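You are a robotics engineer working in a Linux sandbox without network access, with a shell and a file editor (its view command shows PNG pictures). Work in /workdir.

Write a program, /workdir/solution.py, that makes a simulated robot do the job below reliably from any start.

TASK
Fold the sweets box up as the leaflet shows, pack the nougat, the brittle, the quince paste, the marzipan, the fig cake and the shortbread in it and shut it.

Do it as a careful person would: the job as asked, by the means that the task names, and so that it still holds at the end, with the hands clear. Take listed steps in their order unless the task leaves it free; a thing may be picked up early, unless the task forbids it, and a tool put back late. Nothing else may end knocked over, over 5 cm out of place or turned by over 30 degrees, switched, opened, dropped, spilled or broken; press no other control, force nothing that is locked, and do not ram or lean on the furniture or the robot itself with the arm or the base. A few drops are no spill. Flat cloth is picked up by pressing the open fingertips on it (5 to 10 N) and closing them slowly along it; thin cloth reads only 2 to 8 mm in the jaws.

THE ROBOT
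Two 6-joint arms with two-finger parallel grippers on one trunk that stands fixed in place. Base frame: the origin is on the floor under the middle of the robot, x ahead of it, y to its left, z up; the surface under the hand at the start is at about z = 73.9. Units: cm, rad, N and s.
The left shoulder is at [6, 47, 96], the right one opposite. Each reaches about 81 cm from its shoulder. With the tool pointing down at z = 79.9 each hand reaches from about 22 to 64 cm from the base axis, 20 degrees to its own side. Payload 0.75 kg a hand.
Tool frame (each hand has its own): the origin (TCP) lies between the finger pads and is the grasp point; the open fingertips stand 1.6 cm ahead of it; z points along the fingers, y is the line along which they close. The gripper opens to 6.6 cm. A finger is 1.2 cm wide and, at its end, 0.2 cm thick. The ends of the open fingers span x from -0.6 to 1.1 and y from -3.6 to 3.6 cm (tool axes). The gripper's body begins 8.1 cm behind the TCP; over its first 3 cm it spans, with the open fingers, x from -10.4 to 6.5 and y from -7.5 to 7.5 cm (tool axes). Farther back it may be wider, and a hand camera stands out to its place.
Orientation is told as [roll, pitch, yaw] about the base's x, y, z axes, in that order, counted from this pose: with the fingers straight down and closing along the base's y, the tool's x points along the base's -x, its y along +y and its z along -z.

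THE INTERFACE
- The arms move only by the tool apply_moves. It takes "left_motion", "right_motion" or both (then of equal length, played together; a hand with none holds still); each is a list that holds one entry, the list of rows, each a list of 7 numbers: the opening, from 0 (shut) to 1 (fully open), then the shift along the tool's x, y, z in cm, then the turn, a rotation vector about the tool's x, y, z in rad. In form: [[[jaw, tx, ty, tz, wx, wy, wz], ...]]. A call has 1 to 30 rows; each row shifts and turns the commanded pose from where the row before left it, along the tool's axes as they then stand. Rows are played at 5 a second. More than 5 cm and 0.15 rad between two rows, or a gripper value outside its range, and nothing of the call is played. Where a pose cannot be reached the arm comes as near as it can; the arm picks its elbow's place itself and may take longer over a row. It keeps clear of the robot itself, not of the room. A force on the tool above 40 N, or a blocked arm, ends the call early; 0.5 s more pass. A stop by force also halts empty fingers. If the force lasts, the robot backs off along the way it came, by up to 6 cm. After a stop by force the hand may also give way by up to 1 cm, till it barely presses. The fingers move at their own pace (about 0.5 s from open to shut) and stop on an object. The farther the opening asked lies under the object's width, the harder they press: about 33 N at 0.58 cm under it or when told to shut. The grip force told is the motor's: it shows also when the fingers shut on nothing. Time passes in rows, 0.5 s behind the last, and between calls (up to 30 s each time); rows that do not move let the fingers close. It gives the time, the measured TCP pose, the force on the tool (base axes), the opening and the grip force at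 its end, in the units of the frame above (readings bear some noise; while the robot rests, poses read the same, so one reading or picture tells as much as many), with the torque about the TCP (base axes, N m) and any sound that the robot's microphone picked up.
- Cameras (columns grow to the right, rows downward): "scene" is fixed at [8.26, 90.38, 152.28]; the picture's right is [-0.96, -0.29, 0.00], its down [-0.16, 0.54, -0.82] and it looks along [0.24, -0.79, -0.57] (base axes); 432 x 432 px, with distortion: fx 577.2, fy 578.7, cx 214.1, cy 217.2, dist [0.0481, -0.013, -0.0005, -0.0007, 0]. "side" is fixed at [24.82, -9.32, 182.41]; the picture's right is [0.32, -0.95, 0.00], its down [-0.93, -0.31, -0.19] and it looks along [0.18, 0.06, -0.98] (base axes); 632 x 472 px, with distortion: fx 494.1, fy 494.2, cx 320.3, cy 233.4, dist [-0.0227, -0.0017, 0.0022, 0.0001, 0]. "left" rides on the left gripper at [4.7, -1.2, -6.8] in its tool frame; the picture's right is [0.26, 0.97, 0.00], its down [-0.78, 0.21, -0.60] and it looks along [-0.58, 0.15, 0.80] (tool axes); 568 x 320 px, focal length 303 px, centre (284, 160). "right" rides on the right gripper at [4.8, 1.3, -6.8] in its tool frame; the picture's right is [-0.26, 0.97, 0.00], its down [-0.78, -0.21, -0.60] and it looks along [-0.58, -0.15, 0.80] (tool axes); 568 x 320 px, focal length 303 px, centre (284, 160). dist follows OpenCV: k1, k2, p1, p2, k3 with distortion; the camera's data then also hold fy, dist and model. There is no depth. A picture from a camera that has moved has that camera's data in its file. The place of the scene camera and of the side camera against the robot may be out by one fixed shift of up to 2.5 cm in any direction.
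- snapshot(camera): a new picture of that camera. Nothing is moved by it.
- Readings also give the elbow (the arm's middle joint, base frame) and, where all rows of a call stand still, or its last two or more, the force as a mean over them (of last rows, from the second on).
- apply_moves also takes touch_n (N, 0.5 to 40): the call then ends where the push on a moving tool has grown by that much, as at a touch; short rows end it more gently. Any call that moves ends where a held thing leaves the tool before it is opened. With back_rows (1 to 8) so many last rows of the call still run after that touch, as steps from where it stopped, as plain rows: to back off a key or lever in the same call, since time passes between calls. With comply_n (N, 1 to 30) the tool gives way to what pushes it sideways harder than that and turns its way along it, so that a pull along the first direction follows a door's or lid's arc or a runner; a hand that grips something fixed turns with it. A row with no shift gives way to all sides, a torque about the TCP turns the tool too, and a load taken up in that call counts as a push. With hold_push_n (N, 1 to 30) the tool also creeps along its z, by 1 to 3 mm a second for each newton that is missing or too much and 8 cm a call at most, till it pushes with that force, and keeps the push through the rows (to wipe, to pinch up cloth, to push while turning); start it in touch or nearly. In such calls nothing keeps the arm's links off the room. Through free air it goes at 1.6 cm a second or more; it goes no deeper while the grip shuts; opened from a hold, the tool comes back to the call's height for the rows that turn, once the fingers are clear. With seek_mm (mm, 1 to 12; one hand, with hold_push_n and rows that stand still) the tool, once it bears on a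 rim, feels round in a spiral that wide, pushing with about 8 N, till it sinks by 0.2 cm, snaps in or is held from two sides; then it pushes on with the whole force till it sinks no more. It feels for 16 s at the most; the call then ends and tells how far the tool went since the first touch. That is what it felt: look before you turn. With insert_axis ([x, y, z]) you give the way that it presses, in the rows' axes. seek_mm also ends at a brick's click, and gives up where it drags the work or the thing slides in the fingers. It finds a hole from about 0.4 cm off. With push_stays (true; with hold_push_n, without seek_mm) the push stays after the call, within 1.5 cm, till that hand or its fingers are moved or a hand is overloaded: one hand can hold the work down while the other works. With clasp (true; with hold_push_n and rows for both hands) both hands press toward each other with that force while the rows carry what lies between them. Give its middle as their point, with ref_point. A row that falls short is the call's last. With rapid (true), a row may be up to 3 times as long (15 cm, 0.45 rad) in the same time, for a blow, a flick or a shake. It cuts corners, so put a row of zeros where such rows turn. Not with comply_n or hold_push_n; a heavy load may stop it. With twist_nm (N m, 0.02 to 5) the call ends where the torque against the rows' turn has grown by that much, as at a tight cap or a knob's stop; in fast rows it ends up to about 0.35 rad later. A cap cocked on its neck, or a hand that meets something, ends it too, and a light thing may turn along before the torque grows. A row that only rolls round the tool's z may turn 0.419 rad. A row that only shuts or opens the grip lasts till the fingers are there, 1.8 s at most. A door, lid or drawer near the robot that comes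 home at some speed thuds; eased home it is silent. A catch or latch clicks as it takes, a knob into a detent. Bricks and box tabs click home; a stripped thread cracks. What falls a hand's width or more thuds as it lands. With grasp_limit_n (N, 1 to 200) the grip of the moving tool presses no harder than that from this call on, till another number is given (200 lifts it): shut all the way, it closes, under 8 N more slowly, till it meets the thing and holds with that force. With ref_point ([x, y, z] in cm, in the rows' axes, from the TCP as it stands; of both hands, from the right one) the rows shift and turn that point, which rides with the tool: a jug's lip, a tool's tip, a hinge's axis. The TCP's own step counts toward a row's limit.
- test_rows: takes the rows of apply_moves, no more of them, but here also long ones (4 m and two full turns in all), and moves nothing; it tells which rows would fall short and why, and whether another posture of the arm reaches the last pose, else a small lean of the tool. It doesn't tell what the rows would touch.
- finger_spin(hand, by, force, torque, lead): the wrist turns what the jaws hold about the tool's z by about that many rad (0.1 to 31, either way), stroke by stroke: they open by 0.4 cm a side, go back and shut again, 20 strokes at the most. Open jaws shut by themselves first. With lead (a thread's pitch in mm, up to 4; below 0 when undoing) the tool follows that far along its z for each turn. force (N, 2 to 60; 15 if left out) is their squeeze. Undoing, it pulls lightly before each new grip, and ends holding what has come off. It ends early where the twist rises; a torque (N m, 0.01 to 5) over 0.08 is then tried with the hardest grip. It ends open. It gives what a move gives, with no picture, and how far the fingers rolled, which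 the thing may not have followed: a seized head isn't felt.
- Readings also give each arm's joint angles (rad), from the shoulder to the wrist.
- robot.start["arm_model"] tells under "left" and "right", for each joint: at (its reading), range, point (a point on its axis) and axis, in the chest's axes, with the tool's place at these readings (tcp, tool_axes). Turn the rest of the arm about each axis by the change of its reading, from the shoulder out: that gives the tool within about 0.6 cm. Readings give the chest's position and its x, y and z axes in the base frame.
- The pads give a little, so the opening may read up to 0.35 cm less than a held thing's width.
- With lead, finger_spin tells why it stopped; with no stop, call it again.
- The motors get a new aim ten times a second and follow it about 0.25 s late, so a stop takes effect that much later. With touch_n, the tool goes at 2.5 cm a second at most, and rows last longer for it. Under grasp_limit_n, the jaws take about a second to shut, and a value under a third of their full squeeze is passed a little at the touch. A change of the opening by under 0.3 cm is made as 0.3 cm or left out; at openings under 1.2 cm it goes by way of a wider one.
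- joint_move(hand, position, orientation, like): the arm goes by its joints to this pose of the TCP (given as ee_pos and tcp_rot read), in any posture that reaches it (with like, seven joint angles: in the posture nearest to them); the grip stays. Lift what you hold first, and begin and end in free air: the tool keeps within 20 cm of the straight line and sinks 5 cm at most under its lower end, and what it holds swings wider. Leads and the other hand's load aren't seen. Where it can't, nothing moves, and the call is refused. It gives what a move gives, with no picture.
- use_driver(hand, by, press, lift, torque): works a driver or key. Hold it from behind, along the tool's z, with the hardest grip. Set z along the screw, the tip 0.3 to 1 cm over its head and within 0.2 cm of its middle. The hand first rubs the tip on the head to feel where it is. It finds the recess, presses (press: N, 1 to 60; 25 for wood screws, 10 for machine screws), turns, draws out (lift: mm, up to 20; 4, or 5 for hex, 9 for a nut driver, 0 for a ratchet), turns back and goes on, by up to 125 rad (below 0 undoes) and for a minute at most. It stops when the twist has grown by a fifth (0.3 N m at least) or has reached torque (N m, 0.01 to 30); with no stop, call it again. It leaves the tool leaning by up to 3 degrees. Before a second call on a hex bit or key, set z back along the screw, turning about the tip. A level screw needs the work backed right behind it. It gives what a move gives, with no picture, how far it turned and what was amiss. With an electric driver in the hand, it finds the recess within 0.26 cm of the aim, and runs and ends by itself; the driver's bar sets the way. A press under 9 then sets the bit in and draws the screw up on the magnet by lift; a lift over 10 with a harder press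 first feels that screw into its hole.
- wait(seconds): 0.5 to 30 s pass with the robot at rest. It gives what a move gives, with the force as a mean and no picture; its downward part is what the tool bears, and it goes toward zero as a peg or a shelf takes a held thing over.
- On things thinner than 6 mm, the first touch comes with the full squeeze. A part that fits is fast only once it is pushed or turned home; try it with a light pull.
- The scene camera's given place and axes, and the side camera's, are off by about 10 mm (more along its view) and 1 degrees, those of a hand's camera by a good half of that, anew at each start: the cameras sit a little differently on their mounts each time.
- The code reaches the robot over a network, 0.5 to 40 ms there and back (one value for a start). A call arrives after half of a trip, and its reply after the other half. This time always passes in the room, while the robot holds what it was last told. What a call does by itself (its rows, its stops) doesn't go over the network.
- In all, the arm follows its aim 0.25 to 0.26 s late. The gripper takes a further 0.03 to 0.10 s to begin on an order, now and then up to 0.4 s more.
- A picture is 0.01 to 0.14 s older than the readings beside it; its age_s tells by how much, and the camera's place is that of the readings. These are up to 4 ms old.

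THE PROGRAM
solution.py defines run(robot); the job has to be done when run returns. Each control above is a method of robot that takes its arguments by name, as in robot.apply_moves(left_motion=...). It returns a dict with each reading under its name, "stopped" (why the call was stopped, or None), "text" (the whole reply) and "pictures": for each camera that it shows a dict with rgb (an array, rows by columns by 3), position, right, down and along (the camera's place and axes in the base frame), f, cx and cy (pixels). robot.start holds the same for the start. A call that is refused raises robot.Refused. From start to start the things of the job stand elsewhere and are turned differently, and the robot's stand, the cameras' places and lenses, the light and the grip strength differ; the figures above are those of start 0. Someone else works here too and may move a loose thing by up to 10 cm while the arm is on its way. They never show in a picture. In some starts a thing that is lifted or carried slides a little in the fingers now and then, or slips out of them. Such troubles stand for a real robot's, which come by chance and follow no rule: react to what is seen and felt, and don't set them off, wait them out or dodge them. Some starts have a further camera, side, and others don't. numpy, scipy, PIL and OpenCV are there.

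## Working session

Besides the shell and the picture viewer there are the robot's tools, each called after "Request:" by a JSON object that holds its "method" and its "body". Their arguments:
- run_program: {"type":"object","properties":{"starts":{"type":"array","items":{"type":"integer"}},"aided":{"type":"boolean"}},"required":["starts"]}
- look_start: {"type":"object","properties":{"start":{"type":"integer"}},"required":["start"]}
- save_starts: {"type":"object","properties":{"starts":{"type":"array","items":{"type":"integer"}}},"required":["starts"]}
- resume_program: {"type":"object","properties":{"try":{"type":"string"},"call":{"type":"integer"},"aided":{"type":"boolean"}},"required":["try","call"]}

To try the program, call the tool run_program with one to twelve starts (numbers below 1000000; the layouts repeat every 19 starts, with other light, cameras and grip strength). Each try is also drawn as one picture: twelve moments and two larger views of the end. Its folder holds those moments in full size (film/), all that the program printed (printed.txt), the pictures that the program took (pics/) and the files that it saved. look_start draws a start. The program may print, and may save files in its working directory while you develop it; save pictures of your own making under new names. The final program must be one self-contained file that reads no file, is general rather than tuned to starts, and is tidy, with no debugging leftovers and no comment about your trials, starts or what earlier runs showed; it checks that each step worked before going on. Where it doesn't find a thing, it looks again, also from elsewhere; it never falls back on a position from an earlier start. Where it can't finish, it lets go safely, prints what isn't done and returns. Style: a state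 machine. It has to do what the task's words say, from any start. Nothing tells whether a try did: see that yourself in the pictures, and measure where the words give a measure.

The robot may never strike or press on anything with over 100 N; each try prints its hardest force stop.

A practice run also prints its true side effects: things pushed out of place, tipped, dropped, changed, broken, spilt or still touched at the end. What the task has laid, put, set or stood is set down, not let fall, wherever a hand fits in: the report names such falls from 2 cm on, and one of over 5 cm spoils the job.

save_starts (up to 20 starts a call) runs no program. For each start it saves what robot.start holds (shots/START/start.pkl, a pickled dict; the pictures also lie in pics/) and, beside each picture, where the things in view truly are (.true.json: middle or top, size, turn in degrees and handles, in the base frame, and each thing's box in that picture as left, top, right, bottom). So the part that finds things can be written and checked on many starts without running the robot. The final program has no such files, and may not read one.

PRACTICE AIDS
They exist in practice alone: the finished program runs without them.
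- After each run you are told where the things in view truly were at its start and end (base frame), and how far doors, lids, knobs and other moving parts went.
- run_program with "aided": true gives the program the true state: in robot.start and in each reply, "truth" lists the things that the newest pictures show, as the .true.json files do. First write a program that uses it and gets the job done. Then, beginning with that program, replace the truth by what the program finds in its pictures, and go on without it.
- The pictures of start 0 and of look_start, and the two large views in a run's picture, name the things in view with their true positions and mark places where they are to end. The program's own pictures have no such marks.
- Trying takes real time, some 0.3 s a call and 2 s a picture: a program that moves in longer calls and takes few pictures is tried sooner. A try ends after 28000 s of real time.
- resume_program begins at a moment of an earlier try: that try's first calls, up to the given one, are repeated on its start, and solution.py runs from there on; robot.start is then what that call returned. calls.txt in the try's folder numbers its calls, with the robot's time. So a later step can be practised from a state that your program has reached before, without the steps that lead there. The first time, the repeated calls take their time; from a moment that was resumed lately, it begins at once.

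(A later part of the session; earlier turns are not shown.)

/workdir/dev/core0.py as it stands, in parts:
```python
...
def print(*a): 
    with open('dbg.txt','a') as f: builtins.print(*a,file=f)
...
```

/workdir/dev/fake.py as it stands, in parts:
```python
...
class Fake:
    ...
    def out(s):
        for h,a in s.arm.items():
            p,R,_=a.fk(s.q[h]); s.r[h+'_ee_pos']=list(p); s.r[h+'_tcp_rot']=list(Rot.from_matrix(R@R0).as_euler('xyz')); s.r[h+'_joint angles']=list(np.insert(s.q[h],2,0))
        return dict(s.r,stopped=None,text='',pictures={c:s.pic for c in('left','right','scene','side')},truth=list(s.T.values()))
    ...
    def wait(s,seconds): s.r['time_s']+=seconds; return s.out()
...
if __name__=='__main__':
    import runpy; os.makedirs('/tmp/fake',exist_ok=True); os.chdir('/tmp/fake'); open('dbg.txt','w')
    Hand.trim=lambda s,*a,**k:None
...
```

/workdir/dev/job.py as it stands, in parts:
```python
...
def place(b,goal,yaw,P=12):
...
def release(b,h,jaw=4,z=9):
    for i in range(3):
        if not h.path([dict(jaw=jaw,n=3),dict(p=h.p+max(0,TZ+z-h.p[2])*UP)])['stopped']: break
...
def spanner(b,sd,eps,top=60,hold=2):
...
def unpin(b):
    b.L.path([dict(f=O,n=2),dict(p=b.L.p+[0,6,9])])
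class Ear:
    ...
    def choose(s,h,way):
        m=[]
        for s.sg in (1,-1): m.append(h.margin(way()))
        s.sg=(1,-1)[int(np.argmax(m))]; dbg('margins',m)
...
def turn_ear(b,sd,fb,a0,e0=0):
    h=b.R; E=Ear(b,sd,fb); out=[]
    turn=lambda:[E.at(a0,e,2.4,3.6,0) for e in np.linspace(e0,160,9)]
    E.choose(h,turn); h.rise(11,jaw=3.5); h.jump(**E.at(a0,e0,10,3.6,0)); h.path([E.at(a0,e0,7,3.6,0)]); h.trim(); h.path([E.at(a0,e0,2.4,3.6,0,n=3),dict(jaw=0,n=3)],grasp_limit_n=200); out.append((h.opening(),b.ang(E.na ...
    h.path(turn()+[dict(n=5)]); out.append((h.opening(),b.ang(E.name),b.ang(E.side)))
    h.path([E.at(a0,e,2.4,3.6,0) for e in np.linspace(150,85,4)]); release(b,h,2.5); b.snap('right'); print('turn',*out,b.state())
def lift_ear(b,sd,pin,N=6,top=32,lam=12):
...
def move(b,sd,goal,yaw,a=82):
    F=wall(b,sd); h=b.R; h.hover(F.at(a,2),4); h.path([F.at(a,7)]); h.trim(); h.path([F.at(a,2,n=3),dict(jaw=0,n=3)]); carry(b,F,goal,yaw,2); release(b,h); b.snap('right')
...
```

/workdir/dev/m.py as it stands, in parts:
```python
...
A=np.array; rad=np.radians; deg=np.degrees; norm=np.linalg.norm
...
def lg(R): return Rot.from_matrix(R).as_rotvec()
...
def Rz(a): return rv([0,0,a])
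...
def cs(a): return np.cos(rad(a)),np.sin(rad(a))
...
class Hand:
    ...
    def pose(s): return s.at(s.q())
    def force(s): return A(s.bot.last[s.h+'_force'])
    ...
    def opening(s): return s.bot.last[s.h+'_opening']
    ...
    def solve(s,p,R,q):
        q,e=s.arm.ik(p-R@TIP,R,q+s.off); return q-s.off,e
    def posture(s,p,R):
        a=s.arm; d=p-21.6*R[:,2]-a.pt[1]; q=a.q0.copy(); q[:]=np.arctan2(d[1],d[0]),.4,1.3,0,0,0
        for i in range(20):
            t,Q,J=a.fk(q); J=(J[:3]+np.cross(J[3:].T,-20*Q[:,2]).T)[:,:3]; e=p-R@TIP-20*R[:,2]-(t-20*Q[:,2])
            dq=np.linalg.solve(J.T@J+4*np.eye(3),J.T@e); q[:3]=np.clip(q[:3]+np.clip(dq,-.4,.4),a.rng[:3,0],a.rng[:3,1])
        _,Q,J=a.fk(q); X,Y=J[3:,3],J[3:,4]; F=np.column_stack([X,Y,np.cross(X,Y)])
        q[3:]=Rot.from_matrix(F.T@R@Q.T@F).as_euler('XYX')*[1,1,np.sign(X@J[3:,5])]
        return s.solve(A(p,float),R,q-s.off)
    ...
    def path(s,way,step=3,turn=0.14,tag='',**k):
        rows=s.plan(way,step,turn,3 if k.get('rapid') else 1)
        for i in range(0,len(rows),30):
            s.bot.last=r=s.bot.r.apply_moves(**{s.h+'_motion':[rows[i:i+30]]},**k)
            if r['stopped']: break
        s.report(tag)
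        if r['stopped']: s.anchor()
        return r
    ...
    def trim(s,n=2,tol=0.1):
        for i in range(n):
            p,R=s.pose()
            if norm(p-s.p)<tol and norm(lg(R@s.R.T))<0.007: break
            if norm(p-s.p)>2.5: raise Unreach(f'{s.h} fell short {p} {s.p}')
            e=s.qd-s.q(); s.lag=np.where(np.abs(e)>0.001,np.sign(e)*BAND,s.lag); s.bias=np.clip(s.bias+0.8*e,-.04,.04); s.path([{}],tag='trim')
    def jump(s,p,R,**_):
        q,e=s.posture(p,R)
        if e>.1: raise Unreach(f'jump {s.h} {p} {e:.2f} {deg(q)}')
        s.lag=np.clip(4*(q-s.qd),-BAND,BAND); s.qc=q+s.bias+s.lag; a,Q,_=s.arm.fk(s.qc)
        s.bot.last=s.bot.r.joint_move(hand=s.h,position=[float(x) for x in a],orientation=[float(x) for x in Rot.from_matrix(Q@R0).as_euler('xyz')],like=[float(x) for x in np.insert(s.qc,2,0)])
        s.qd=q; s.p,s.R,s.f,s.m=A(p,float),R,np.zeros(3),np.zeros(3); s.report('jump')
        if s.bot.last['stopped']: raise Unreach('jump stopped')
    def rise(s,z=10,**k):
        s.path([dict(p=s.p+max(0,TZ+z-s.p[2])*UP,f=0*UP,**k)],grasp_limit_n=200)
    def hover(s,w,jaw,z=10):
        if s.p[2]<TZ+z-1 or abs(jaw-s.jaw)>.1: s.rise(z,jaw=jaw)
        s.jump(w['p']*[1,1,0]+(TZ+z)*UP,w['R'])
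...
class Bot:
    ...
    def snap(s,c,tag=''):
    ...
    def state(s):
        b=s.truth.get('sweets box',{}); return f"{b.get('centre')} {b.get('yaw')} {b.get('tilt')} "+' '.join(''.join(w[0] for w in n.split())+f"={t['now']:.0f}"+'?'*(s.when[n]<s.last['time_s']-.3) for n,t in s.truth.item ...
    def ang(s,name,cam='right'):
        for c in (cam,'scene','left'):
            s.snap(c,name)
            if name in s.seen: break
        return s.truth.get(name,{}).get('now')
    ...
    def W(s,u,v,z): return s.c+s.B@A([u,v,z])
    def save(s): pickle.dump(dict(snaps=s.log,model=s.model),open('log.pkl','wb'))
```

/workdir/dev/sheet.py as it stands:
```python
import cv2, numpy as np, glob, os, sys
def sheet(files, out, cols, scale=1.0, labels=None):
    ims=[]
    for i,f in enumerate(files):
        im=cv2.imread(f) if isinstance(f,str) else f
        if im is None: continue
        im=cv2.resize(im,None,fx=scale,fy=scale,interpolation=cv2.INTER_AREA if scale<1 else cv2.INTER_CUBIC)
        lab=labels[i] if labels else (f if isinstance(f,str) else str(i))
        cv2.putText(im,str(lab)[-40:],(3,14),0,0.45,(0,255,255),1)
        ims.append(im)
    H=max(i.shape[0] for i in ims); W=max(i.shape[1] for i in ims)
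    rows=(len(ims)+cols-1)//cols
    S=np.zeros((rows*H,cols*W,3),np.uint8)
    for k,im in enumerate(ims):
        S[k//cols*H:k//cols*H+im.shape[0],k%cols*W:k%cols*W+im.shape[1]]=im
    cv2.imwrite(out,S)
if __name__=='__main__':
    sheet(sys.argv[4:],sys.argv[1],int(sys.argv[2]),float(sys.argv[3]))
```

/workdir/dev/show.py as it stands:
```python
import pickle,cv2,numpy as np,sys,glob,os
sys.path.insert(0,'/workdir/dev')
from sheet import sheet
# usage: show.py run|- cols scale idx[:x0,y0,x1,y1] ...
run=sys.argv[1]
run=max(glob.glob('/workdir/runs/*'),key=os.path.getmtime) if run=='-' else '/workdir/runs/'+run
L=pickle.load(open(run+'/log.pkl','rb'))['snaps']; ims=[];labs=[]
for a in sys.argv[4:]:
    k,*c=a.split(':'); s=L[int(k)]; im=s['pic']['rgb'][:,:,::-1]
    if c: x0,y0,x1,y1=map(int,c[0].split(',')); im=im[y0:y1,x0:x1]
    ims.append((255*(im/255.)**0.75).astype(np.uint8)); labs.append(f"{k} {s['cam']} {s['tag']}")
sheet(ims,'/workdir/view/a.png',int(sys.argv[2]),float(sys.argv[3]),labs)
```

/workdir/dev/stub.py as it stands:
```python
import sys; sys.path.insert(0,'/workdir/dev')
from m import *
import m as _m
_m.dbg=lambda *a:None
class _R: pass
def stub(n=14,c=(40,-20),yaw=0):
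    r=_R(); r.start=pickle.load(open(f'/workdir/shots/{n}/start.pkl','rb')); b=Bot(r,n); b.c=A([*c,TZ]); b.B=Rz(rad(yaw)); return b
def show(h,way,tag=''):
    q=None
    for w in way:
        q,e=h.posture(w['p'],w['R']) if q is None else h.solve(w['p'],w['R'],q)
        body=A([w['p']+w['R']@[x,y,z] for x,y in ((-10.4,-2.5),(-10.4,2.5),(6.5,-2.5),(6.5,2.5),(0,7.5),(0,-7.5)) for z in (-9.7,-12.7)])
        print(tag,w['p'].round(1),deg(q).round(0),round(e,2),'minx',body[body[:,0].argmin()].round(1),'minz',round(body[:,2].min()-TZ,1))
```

```bash
cd /workdir; python3 dev/show.py - 3 0.9 2 3 4 5 7 8 9 10 15; python3 - <<'E'
import pickle
L=pickle.load(open('/workdir/runs/065_start17/log.pkl','rb'))['snaps']
for k in (7,9):
  for n,t in L[k]['truth'].items():
    if 'front' in n or 'inner' in n or 'top' in n: print(k,n,{a:b for a,b in t.items() if a in('centre','now','size','axis','pivot','hinge')})
E
```

```text
7 wall top {'centre': [34.3, -3.3, 79.3], 'axis': [1.0, -0.01, 0.0], 'pivot': [34.3, -3.3, 78.9], 'now': 3.3}
7 inner wall {'centre': [34.3, -5.7, 79.5], 'axis': [1.0, -0.01, 0.0], 'pivot': [34.3, -3.3, 79.6], 'now': 93.7}
7 front wall {'centre': [34.3, -3.5, 76.5], 'axis': [1.0, -0.01, 0.0], 'pivot': [34.3, -3.6, 74.0], 'now': 87.1}
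7 right front ear {'centre': [26.6, -4.2, 77.0], 'axis': [0.19, 0.0, -0.98], 'pivot': [23.7, -3.9, 76.5], 'now': 95.5}
7 left front ear {'centre': [42.1, -4.4, 77.0], 'axis': [0.18, 0.0, 0.98], 'pivot': [45.0, -4.0, 76.5], 'now': 99.3}
9 wall top {'centre': [34.3, -3.8, 79.3], 'axis': [1.0, -0.01, 0.0], 'pivot': [34.3, -3.8, 78.9], 'now': 6.9}
9 inner wall {'centre': [34.3, -6.2, 79.1], 'axis': [1.0, -0.01, 0.0], 'pivot': [34.3, -3.9, 79.6], 'now': 92.2}
9 front wall {'centre': [34.3, -3.7, 76.5], 'axis': [1.0, -0.01, 0.0], 'pivot': [34.3, -3.6, 74.0], 'now': 92.2}
9 right front ear {'centre': [26.6, -4.5, 76.9], 'axis': [0.15, 0.0, -0.99], 'pivot': [23.8, -3.9, 76.5], 'now': 102.8}
9 left front ear {'centre': [42.0, -4.8, 76.9], 'axis': [0.13, 0.0, 0.99], 'pivot': [44.8, -4.0, 76.6], 'now': 106.8}
```

View /workdir/view/a.png

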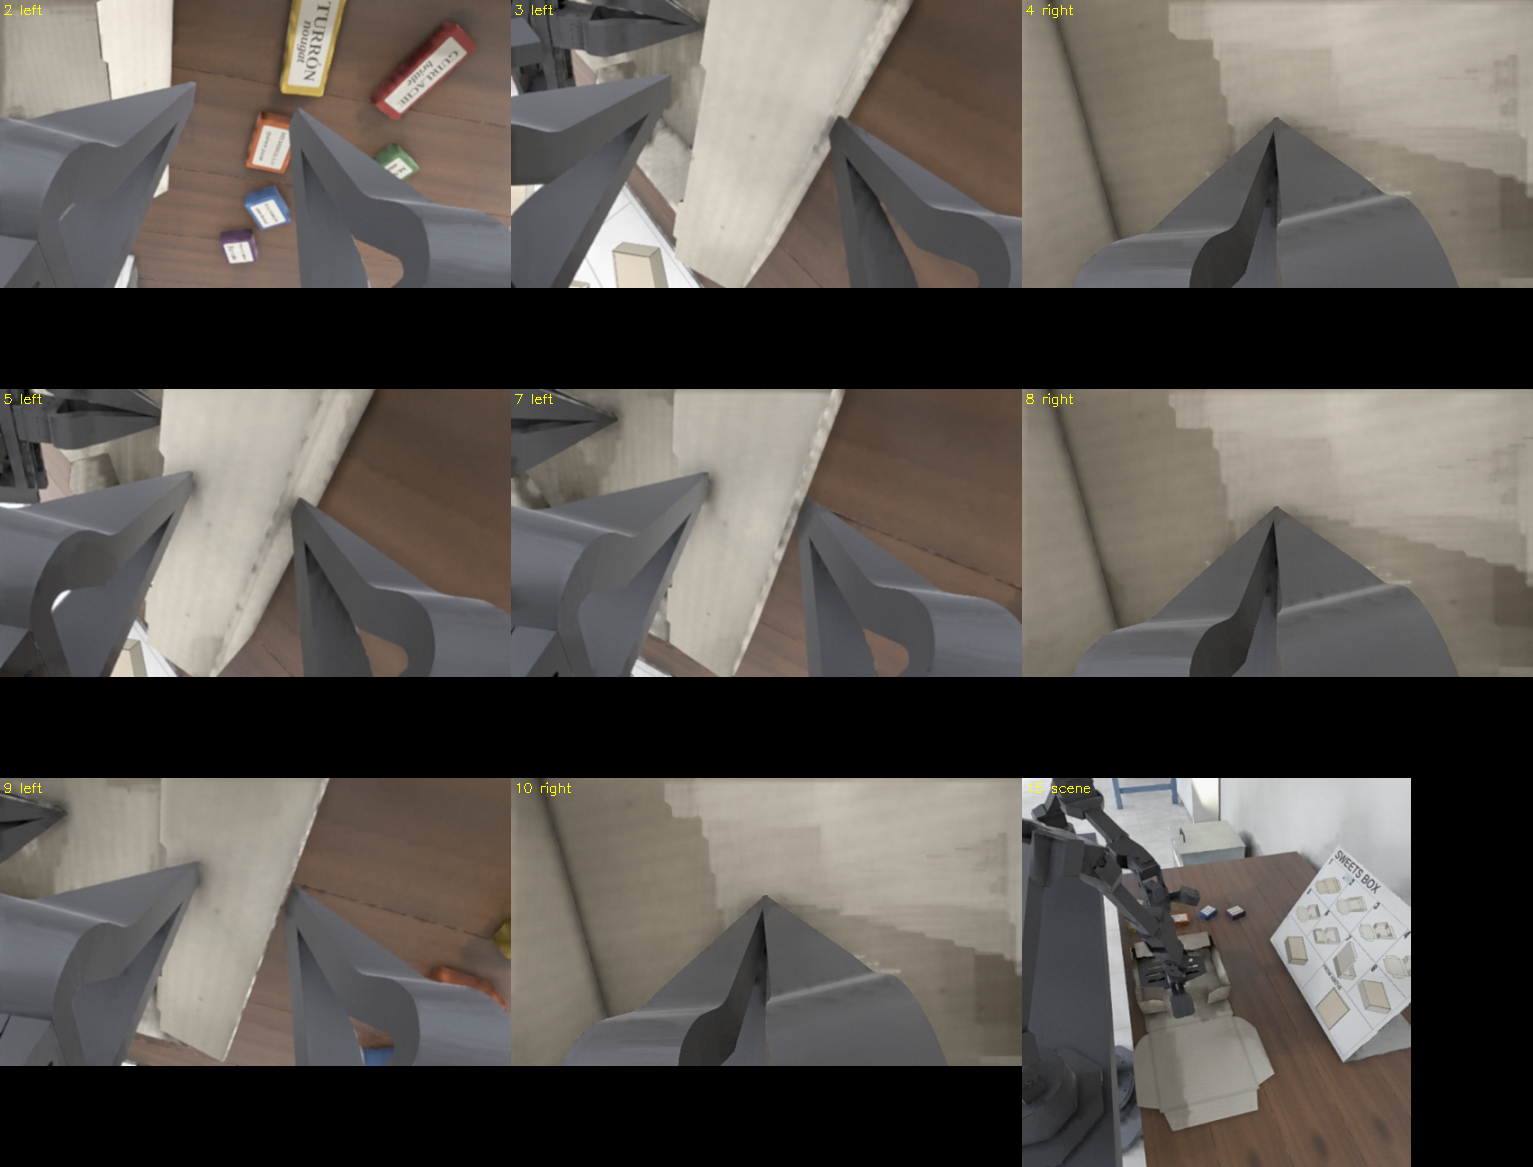

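```bash
cd /workdir; sed -n 1,40p dev/blankfit.py
```

```text
import pickle,cv2,numpy as np,sys
sys.path.insert(0,'/workdir/dev')
from core0 import Rof,rv,lg,A,unit,Rz,Arm,IDX
from scipy.optimize import least_squares
from scipy.ndimage import map_coordinates
from sheet import sheet
np.set_printoptions(precision=2,suppress=True,linewidth=200)
mounts=pickle.load(open('/workdir/dev/mounts.pkl','rb'))
# half outline (u>0), card on the left when walking along; each row: start, end
SEG=A([[0,20.3,4.0,20.3],[4.2,20.65,7.2,20.65],[7.6,20.3,9.85,20.3],[9.85,20.3,9.85,15.9],
 [10.5,15.75,13.9,15.75],[13.9,15.75,14.9,13.9],[14.9,13.9,14.9,10.1],[15.05,9.8,15.05,-9.8],[14.9,-10.1,14.9,-13.5],[14.9,-13.5,13.9,-15.4],[13.9,-15.4,10.5,-15.4],
 [10.2,-15.8,11.6,-16.6],[11.6,-16.6,13.0,-18.4],[13.0,-18.4,13.8,-20.3],[13.8,-20.5,13.8,-32.3],[13.8,-32.3,9.9,-33.7],[9.2,-34.6,8.1,-38.5],[8.1,-38.5,0,-38.5],
 [7.5,9.3,4.0,9.3],[4.0,9.75,7.5,9.75],[10.2,15.0,10.2,10.2],[10.5,10.2,10.5,15.0],[10.1,-10.2,10.1,-15.0],[10.5,-15.0,10.5,-10.2]])
SEG[18]=[4.0,9.3,7.5,9.3]; SEG[19]=[7.5,9.75,4.0,9.75]
def samples(SEG,step=0.5):
    out=[]
    for k,s in enumerate(SEG):
        L=np.hypot(*(s[2:]-s[:2])); n=max(2,int(L/step))
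        for t in (np.arange(n)+.5)/n:
            for sg in(1,-1): out.append((k,t,sg))
    return A(out)
SM=samples(SEG); K=SM[:,0].astype(int)
def pts(SEG):
    s=SEG[K]; p=s[:,:2]+SM[:,1:2]*(s[:,2:]-s[:,:2]); d=s[:,2:]-s[:,:2]; n=np.c_[-d[:,1],d[:,0]]/np.linalg.norm(d,axis=1)[:,None]
    m=np.c_[SM[:,2],np.ones(len(SM))]
    return np.c_[p*m,0*K],np.c_[n*m,0*K]
def proj(pos,R,P,f=303.4):
    q=(P-pos)@R.T; return q[:,:2]/np.maximum(q[:,2:],.5)*f+[283.5,159.5]
def fmask(mt,o):
    M=np.zeros((320,568),np.uint8)
    for sg in(-1,1):
        V=A([[-.5,0,1.6],[.5,0,1.6],[.5,.17,1.6],[-3,.6,-5.5],[1.9,3.4,-5.5],[2.4,0.5,-5.5],[-3,3.4,-5.5],[2,2,-3],[2.8,3.4,-4.5]]); V[:,1]=sg*(V[:,1]+o/2)
        cv2.fillConvexPoly(M,cv2.convexHull(proj(*mt,V).astype(np.int32)),1)
    return cv2.dilate(M,np.ones((7,7)))
def search(im,M,pos,R,P,N,rng):
    uv=proj(pos,R,P); T=np.cross(N,[0,0,1]); t=proj(pos,R,P+T*.1)-uv; n=np.c_[t[:,1],-t[:,0]]; n/=np.linalg.norm(n,axis=1)[:,None]+1e-9
    n*=np.sign(((proj(pos,R,P+N*.1)-uv)*n).sum(1))[:,None]
    ts=np.arange(-rng,rng+.1,.5); X=uv[:,None]+ts[None,:,None]*n[:,None]
    pr=map_coordinates(im,[X[...,1],X[...,0]],order=1,mode='nearest'); bad=map_coordinates(M,[X[...,1],X[...,0]],order=0,cval=1)
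    g=-np.gradient(pr,axis=1)*(bad==0); i=np.argmax(g[:,1:-1]*(1-0.3*np.abs(ts[1:-1])/rng),1)+1; r=np.arange(len(P))
```

View /workdir/runs/065_start17/film.png

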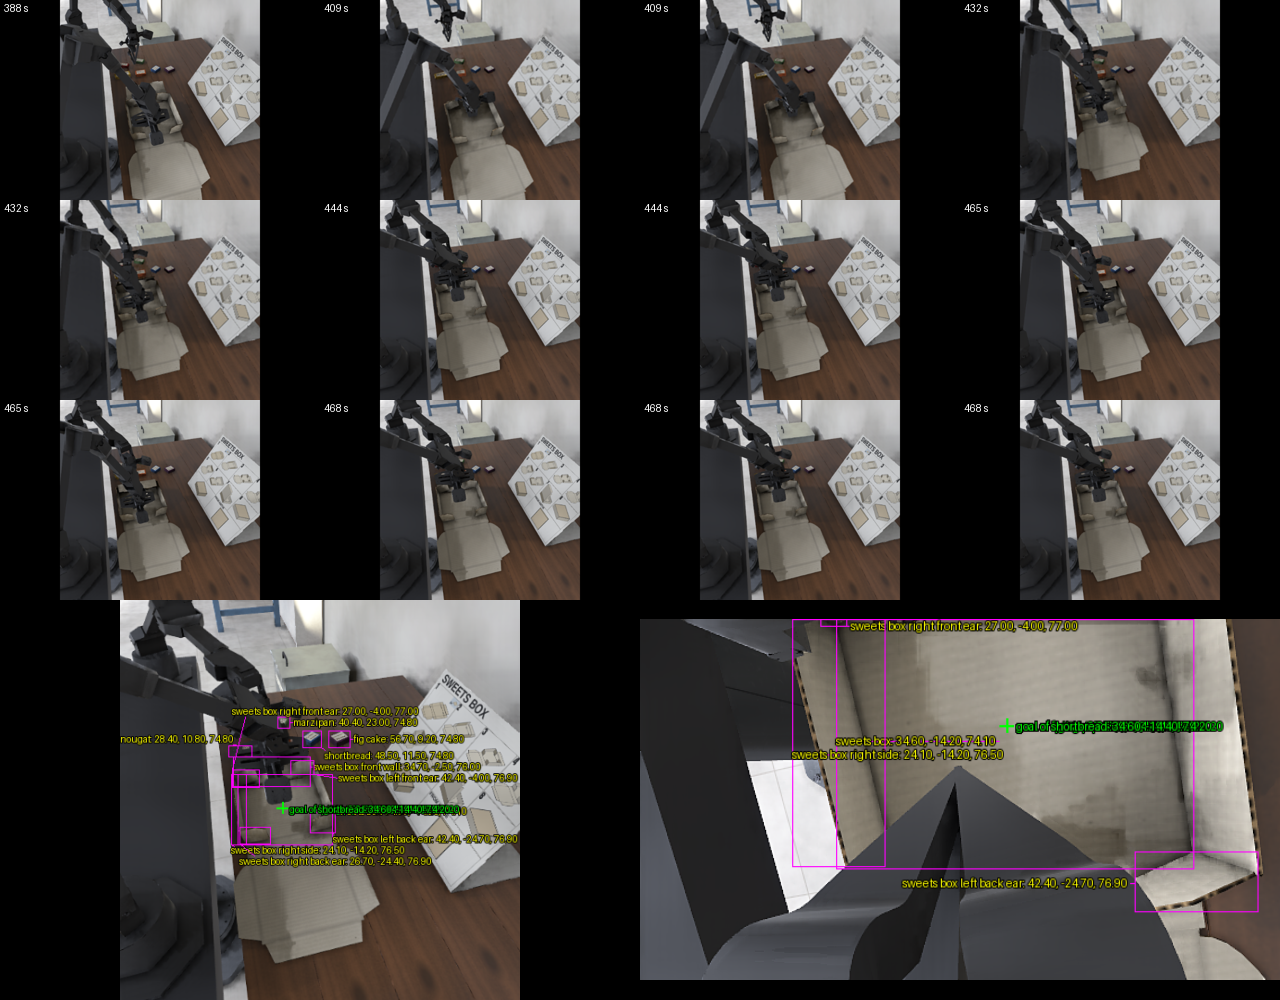

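```bash
cd /workdir
cat >> dev/job.py <<'E'
class Blade(Blade):
    def __init__(s,h,P,lam=50,o=6.6): super().__init__(h,P,lam); s.o=o; s.r=o/2+.17
    def at(s,t,f=O,**k):
        r=-s.r*s.n; return dict(p=A(t,float)-r,R=s.R,f=f,m=np.cross(r,f)/100,**k)
    def tip(s): p,R=s.h.pose(); return p-s.r*R[:,1]*np.sign(R[:,1]@s.n)
    def near(s,t,z=1.5):
        h=s.h
        if norm(lg(h.R.T@s.R))>.6 or norm(s.tip()-t)>12: h.hover(s.at(t),s.o,z=9)
        h.path([s.at(t+z*UP,jaw=s.o)]); h.trim()
def lpin(b,u,v,P=12,lam=42):
    K=Blade(b.L,-b.B[:,1],lam,0); t=b.W(u,v,.3); K.near(t,2.5); b.L.path([K.at(t,n=2),K.at(t,-P*UP,n=3)]); return t
def overfold(b,sd,a0,e0,top=140,hold=5):
    h=b.R; E=Ear(b,sd,-1); out=[]; t0=deg(np.arctan2(cs(a0)[0]*cs(e0)[1],cs(a0)[1])); r,d=1.4,3.0; ax=-sd*E.V
    see=lambda t:out.append((t,h.opening(),round(h.force()[2]),b.ang(E.name),b.ang(E.side)))
    flat=lambda:[E.at(a0+t*(88-a0),e0*(1-t),r,d,t0*(1-t),twist=-12*t) for t in np.arange(1,5)/4]
    over=lambda r,d,top:[E.at(a,0,r,d,0,twist=-12*(a<115),f=-(2+6*(a-90)/50)*UP,m=ax*.4*(a-70)/70) for a in np.linspace(97,top,6)]
    turn=lambda:[E.at(90,e,2.4,3.6,0) for e in np.linspace(20,160,8)]
    E.choose(h,lambda:[E.at(a0,e0,r,d)]+flat()+over(r,d,top)+turn())
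    w=E.at(a0,e0,r,d); back=lambda x,**k:dict(p=w['p']-x*w['R'][:,2],R=w['R'],**k)
    h.rise(11,jaw=3.5); h.jump(**back(8)); h.path([back(5)]); h.trim(); h.path([back(0,n=3),dict(jaw=0,n=3)],grasp_limit_n=200); see('grip')
    h.path(flat()+over(r,d,top-6)); see('over')
    h.path([E.at(a,0,r,d,0,f=O) for a in np.linspace(top-14,80,6)]); h.path([dict(jaw=1.5)]); h.path([E.at(80,0,3.1,2.4,0,jaw=1.5,n=2),dict(jaw=0,n=2)]); see('regrip')
    h.path(over(3.1,2.4,top)); see('over'); R=h.R
    h.path([dict(E.at(a,0,3.1,2.4,0),R=R,f=-F*UP) for a,F in ((150,12),(158,16),(165,20),(165,20))]); see('press')
    b.last=b.r.wait(seconds=hold); see('held')
    h.path([dict(E.at(148,0,3.1,2.4,0),R=R,f=-5*UP,n=2)]+[E.at(a,0,3.1,2.4,0,f=O) for a in np.linspace(top-7,90,7)]); see('back'); h.path([dict(jaw=2)]); h.path([E.at(90,0,2.4,3.6,0,jaw=2,n=2),dict(jaw=0,n=2)]); see('regrip')
    h.path(turn()+[dict(n=5)]); see('turn')
    h.path([E.at(90,e,2.4,3.6,0) for e in np.linspace(150,85,4)]); release(b,h,2.5); b.snap('right'); print('overfold',*out,b.state())
def side(b,sd):
    nm=('right','left')[sd>0]; t=lpin(b,sd*7,18.5); e=lift_ear(b,sd,t); a=spanner(b,sd,e); overfold(b,sd,a,b.ang(nm+' back ear')); turn_ear(b,sd,1,b.ang(nm+' side')); unpin(b)
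E
cat > solution.py <<'E'
import sys,time; sys.path.insert(0,'/workdir/dev')
from job import *
def run(robot):
    b=Bot(robot,17); b.snap('scene'); b.snap('right')
    try:
        side(b,1); move(b,1,(42,-24.5),0,88); side(b,-1)
    except (Unreach,robot.Refused) as e: print('FAIL',e)
    finally: b.snap('scene'); b.snap('right'); print(b.state()); b.save()
E
grep -n "side\|place\|move\|lpin\|raise_ear" runs/05[4579]_start17/solution.py | cut -c1-260; head -12 runs/054_start17/printed.txt | cut -c1-200; sed -n 18,30p runs/054_start17/calls.txt
```

```text
runs/054_start17/solution.py:8:            place(b,(31.5,-24.5),19+.3*(19-yawof(b.B)))
runs/055_start17/solution.py:6:        r=spanner(b,1,raise_ear(b,1))
runs/055_start17/solution.py:7:        if r<12: raise Unreach('side')
runs/055_start17/solution.py:9:        r=spanner(b,-1,raise_ear(b,-1))
runs/055_start17/solution.py:10:        if r<12: raise Unreach('side')
runs/057_start17/solution.py:6:        lpin(b,-5,17); b.snap('right'); overfold(b,1,b.ang('left side'),b.ang('left back ear')); turn_ear(b,1,1,b.ang('left side')); unpin(b)
runs/059_start17/solution.py:6:        unpin(b); move(b,1,(35.5,-25.5),10); K=lpin(b,-5,18,8); b.snap('right')
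runs/059_start17/solution.py:7:        turn_ear(b,1,1,86); unpin(b); move(b,1,(41.5,-22),0); K=lpin(b,-7,17.5,12); b.snap('right')
runs/059_start17/solution.py:9:        if r<12: raise Unreach('side')
runs/059_start17/solution.py:10:        erect2(b,wall(b,-1)); overfold(b,-1,b.ang('right side'),b.ang('right back ear'))
runs/059_start17/solution.py:11:        unpin(b); lpin(b,7,17.5,8); b.snap('right'); turn_ear(b,-1,1,88); unpin(b)
place [34.0, -22.7, 74.1] -163.0 0 
place [31.9, -23.7, 74.1] -163.0 0 
left back ear T -0.22 0.09 tip 1.12 3.26 a 35.6 rest 12.9
prop [73.9, 75.9] [32.8, -22.8, 74.9] -165.0 4 bw=-2 lbe=29
left side [11.6 12.9  0.1] (array([13.4,  8.9,  0. ]), 4.5) (array([12.9, 10.1,  0.1]), array([ 16., -11., -14.]), 5.0) (array([11.8, 10.2,  0.1]), array([ 20., -15., -14.]), 3.1) -> 0.3 [32.8, -24.7,
erect (4.35, 0.3, 3) (1.47, 0.3)
roll left side (0.0, 0.3) (0.0, 0.3, 2, None) 0.3 0.3 [32.6, -24.8, 74.1] -169.0 0 lfe=47 lbe=15
carry [32.6, -24.8, 74.1] -169.0 0 lfe=47 lbe=15
[32.6, -24.8, 74.1] -169.0 0 lfe=47 lbe=15
Traceback (most recent call last):
18 18.9 s apply_moves
19 19.7 s apply_moves
20 20.4 s apply_moves
21 21.1 s apply_moves
22 23.6 s apply_moves
23 25.0 s apply_moves
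24 25.0 s snapshot
25 25.0 s snapshot
26 27.0 s joint_move
27 28.0 s apply_moves
28 28.7 s apply_moves
29 29.5 s apply_moves
30 30.8 s apply_moves
```

```bash
cd /workdir; cat > solution.py <<'E'
import sys,time; sys.path.insert(0,'/workdir/dev')
from job import *
def run(robot):
    b=Bot(robot,17); b.snap('scene'); b.snap('right')
    try:
        place(b,(42,-24.5),0); side(b,-1); move(b,-1,(35.5,-25.5),10,88); side(b,1)
    except (Unreach,robot.Refused) as e: print('FAIL',e)
    finally: b.snap('scene'); b.snap('right'); print(b.state()); b.save()
E
cat > /tmp/t.py <<'E'
import sys; sys.path.insert(0,'/workdir/dev')
import os; os.chdir('/tmp/fake')
from fake import *
from job import *
Hand.trim=lambda s,*a,**k:None
for sd,c,y in((-1,(42,-24.5),0),(1,(35.5,-25.5),10)):
    f=Fake('054_start17',1); b=Bot(f,17); b.c=A([*c,TZ]); b.B=Rz(rad(y)); Bot.snap=lambda *a:None; b.state=lambda:''
    vals=iter([30,16,100,51]+[23]*5+[23]+[51]+[50]*18+[90]*20); b.ang=lambda n,c=0:next(vals)
    t=lpin(b,sd*7,18.5); e=lift_ear(b,sd,t); a=spanner(b,sd,51); overfold(b,sd,23,51); turn_ear(b,sd,1,90); unpin(b); print(f.r['time_s'])
E
rm /tmp/fake/dbg.txt; python3 /tmp/t.py | cut -c1-80; grep margins /tmp/fake/dbg.txt
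```

```text
right back ear T 0.91 -0.36 -0.48 tip 1.8 3.38 a 30 rest 16
scoop 100 51 
spanner -1 (0.19, 23, '') (0.19, 23, '') 23 23 
overfold ('grip', 0.19, 0, 23, 23) ('over', 0.19, 0, 51, 50) ('regrip', 0.19, 0,
turn (0.19, 50) (0.19, 50, 50) 
95.50000000000003
left back ear T 2.0 -0.73 -1.24 tip 3.52 3.42 a 30 rest 16
scoop 100 51 
spanner 1 (0.19, 23, '') (0.19, 23, '') 23 23 
overfold ('grip', 0.19, 0, 23, 23) ('over', 0.19, 0, 51, 50) ('regrip', 0.19, 0,
turn (0.19, 50) (0.19, 50, 50) 
95.90000000000002
margins [0.11874203698678068, -5.211647735573873]
margins [-2.170594123041541, 0.6050806718551395]
margins [-0.8064686293327832, -1.042357775797494]
margins [-1.3424671570030722, 0.4193497970681279]
```

```bash
cd /workdir; grep margins runs/057_start17/dbg.txt runs/059_start17/dbg.txt; cat > /tmp/t2.py <<'E'
import sys; sys.path.insert(0,'/workdir/dev')
from stub import *
from job import *
for c,y in (((35.5,-25.5),10),((39,-23.4),8)):
  b=stub(17,c,y); E=Ear(b,1,-1); a0,e0=23,51; t0=deg(np.arctan2(cs(a0)[0]*cs(e0)[1],cs(a0)[1]))
  for E.sg in (1,-1):
    way=[E.at(a0+t*(88-a0),e0*(1-t),1.4,3,t0*(1-t),twist=-12*t) for t in np.arange(0,3)/2]+[E.at(a,0,1.4,3,0) for a in (110,125,140,125,110,90)]+[E.at(90,e,2.4,3.6,0) for e in (50,100,160)]
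    q=None; print(c,E.sg)
    for w in way:
        q,e=b.R.posture(w['p'],w['R']) if q is None else b.R.solve(w['p'],w['R'],q); print(deg(q).round(0),round(e,2),end=' ')
    print()
E
python3 /tmp/t2.py
```

```text
runs/057_start17/dbg.txt:margins [0.10081374243603511, -19.220253263324153]
runs/057_start17/dbg.txt:margins [-12.439736571139525, -2.395308288772647]
runs/059_start17/dbg.txt:margins [-1.8054715470397253, 0.35236587400511654]
runs/059_start17/dbg.txt:margins [0.1307761609808588, -16.780464508191496]
runs/059_start17/dbg.txt:margins [-1.6912131961145895, 0.557132118271068]
(35.5, -25.5) 1
[  1.  44.  86.  34.  71. -46.] 0.0 [  2.  47.  80.  26.  78. -81.] 0.0 [ 14.  34.  98.   1.  49. -99.] 0.0 [ 15.  26. 120.  -7.  15. -79.] 0.0 [  16.   26.  131.   19.  -12. -104.] 0.0 [ 17.  32. 139.  10. -40. -94.] 0.0 [  16.   26.  131.   19.  -12. -104.] 0.0 [ 15.  26. 120.  -7.  15. -79.] 0.0 [ 14.  33. 100.   1.  46. -87.] 0.0 [ 15.  29. 107.   1.  45. -36.] 0.0 [ 19.  28. 108.   1.  44.  18.] 0.0 [ 22.  32. 101.   1.  48.  80.] 0.0 
(35.5, -25.5) -1
[  0.  43.  88.  34.  71. 134.] 0.0 [ 2. 47. 81. 26. 77. 98.] 0.0 [13. 35. 98.  1. 50. 80.] 0.0 [ 14.  26. 120.  -6.  15.  99.] 0.0 [ 15.  26. 132.  15. -12.  78.] 0.0 [ 16.  32. 139.   8. -41.  87.] 0.0 [ 15.  26. 132.  15. -12.  78.] 0.0 [ 14.  26. 120.  -6.  15.  99.] 0.0 [ 13.  33. 101.   1.  46.  92.] 0.0 [ 15.  28. 108.   1.  44. 143.] 0.0 [ 20.  28. 109.   1.  43. 173.] 8.7 [ 23.  32. 101.   1.  47. 173.] 30.82 
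(39, -23.4) 1
[  2.  48.  77.  35.  74. -40.] 0.0 [  4.  52.  70.  27.  81. -76.] 0.0 [ 15.  39.  89.   1.  54. -97.] 0.0 [ 17.  30. 111.  -9.  19. -74.] 0.0 [  18.   29.  123.   42.   -9. -125.] 0.0 [ 20.  33. 131.  17. -35. -98.] 0.0 [  18.   29.  123.   42.   -9. -125.] 0.0 [  17.   30.  112.  170.  -18. -177.] 26.61 [  14.   37.   94.  176.  -45. -177.] 29.69 [  16.   33.   99.  176.  -47. -177.] 11.63 [  20.   33.   98.  176.  -48. -159.] 2.19 [ 22.  37.  90. 176. -52. -97.] 2.25 
(39, -23.4) -1
[  2.  47.  79.  35.  73. 139.] 0.0 [  3.  51.  71.  27.  81. 103.] 0.0 [14. 39. 88.  1. 54. 83.] 0.0 [ 16.  30. 112.  -8.  19. 104.] 0.0 [ 17.  29. 124.  38.  -9.  59.] 0.0 [ 19.  33. 132.  15. -35.  83.] 0.0 [ 17.  29. 124.  38.  -9.  59.] 0.0 [ 16.  30. 112. 172. -18. -76.] 0.0 [ 14.  38.  91. 176. -50. -85.] 2.24 [ 16.  33.  99. 176. -48. -34.] 2.19 [ 20.  32. 100. 176. -47.  21.] 2.16 [ 23.  37.  91. 176. -52.  84.] 2.2 
```

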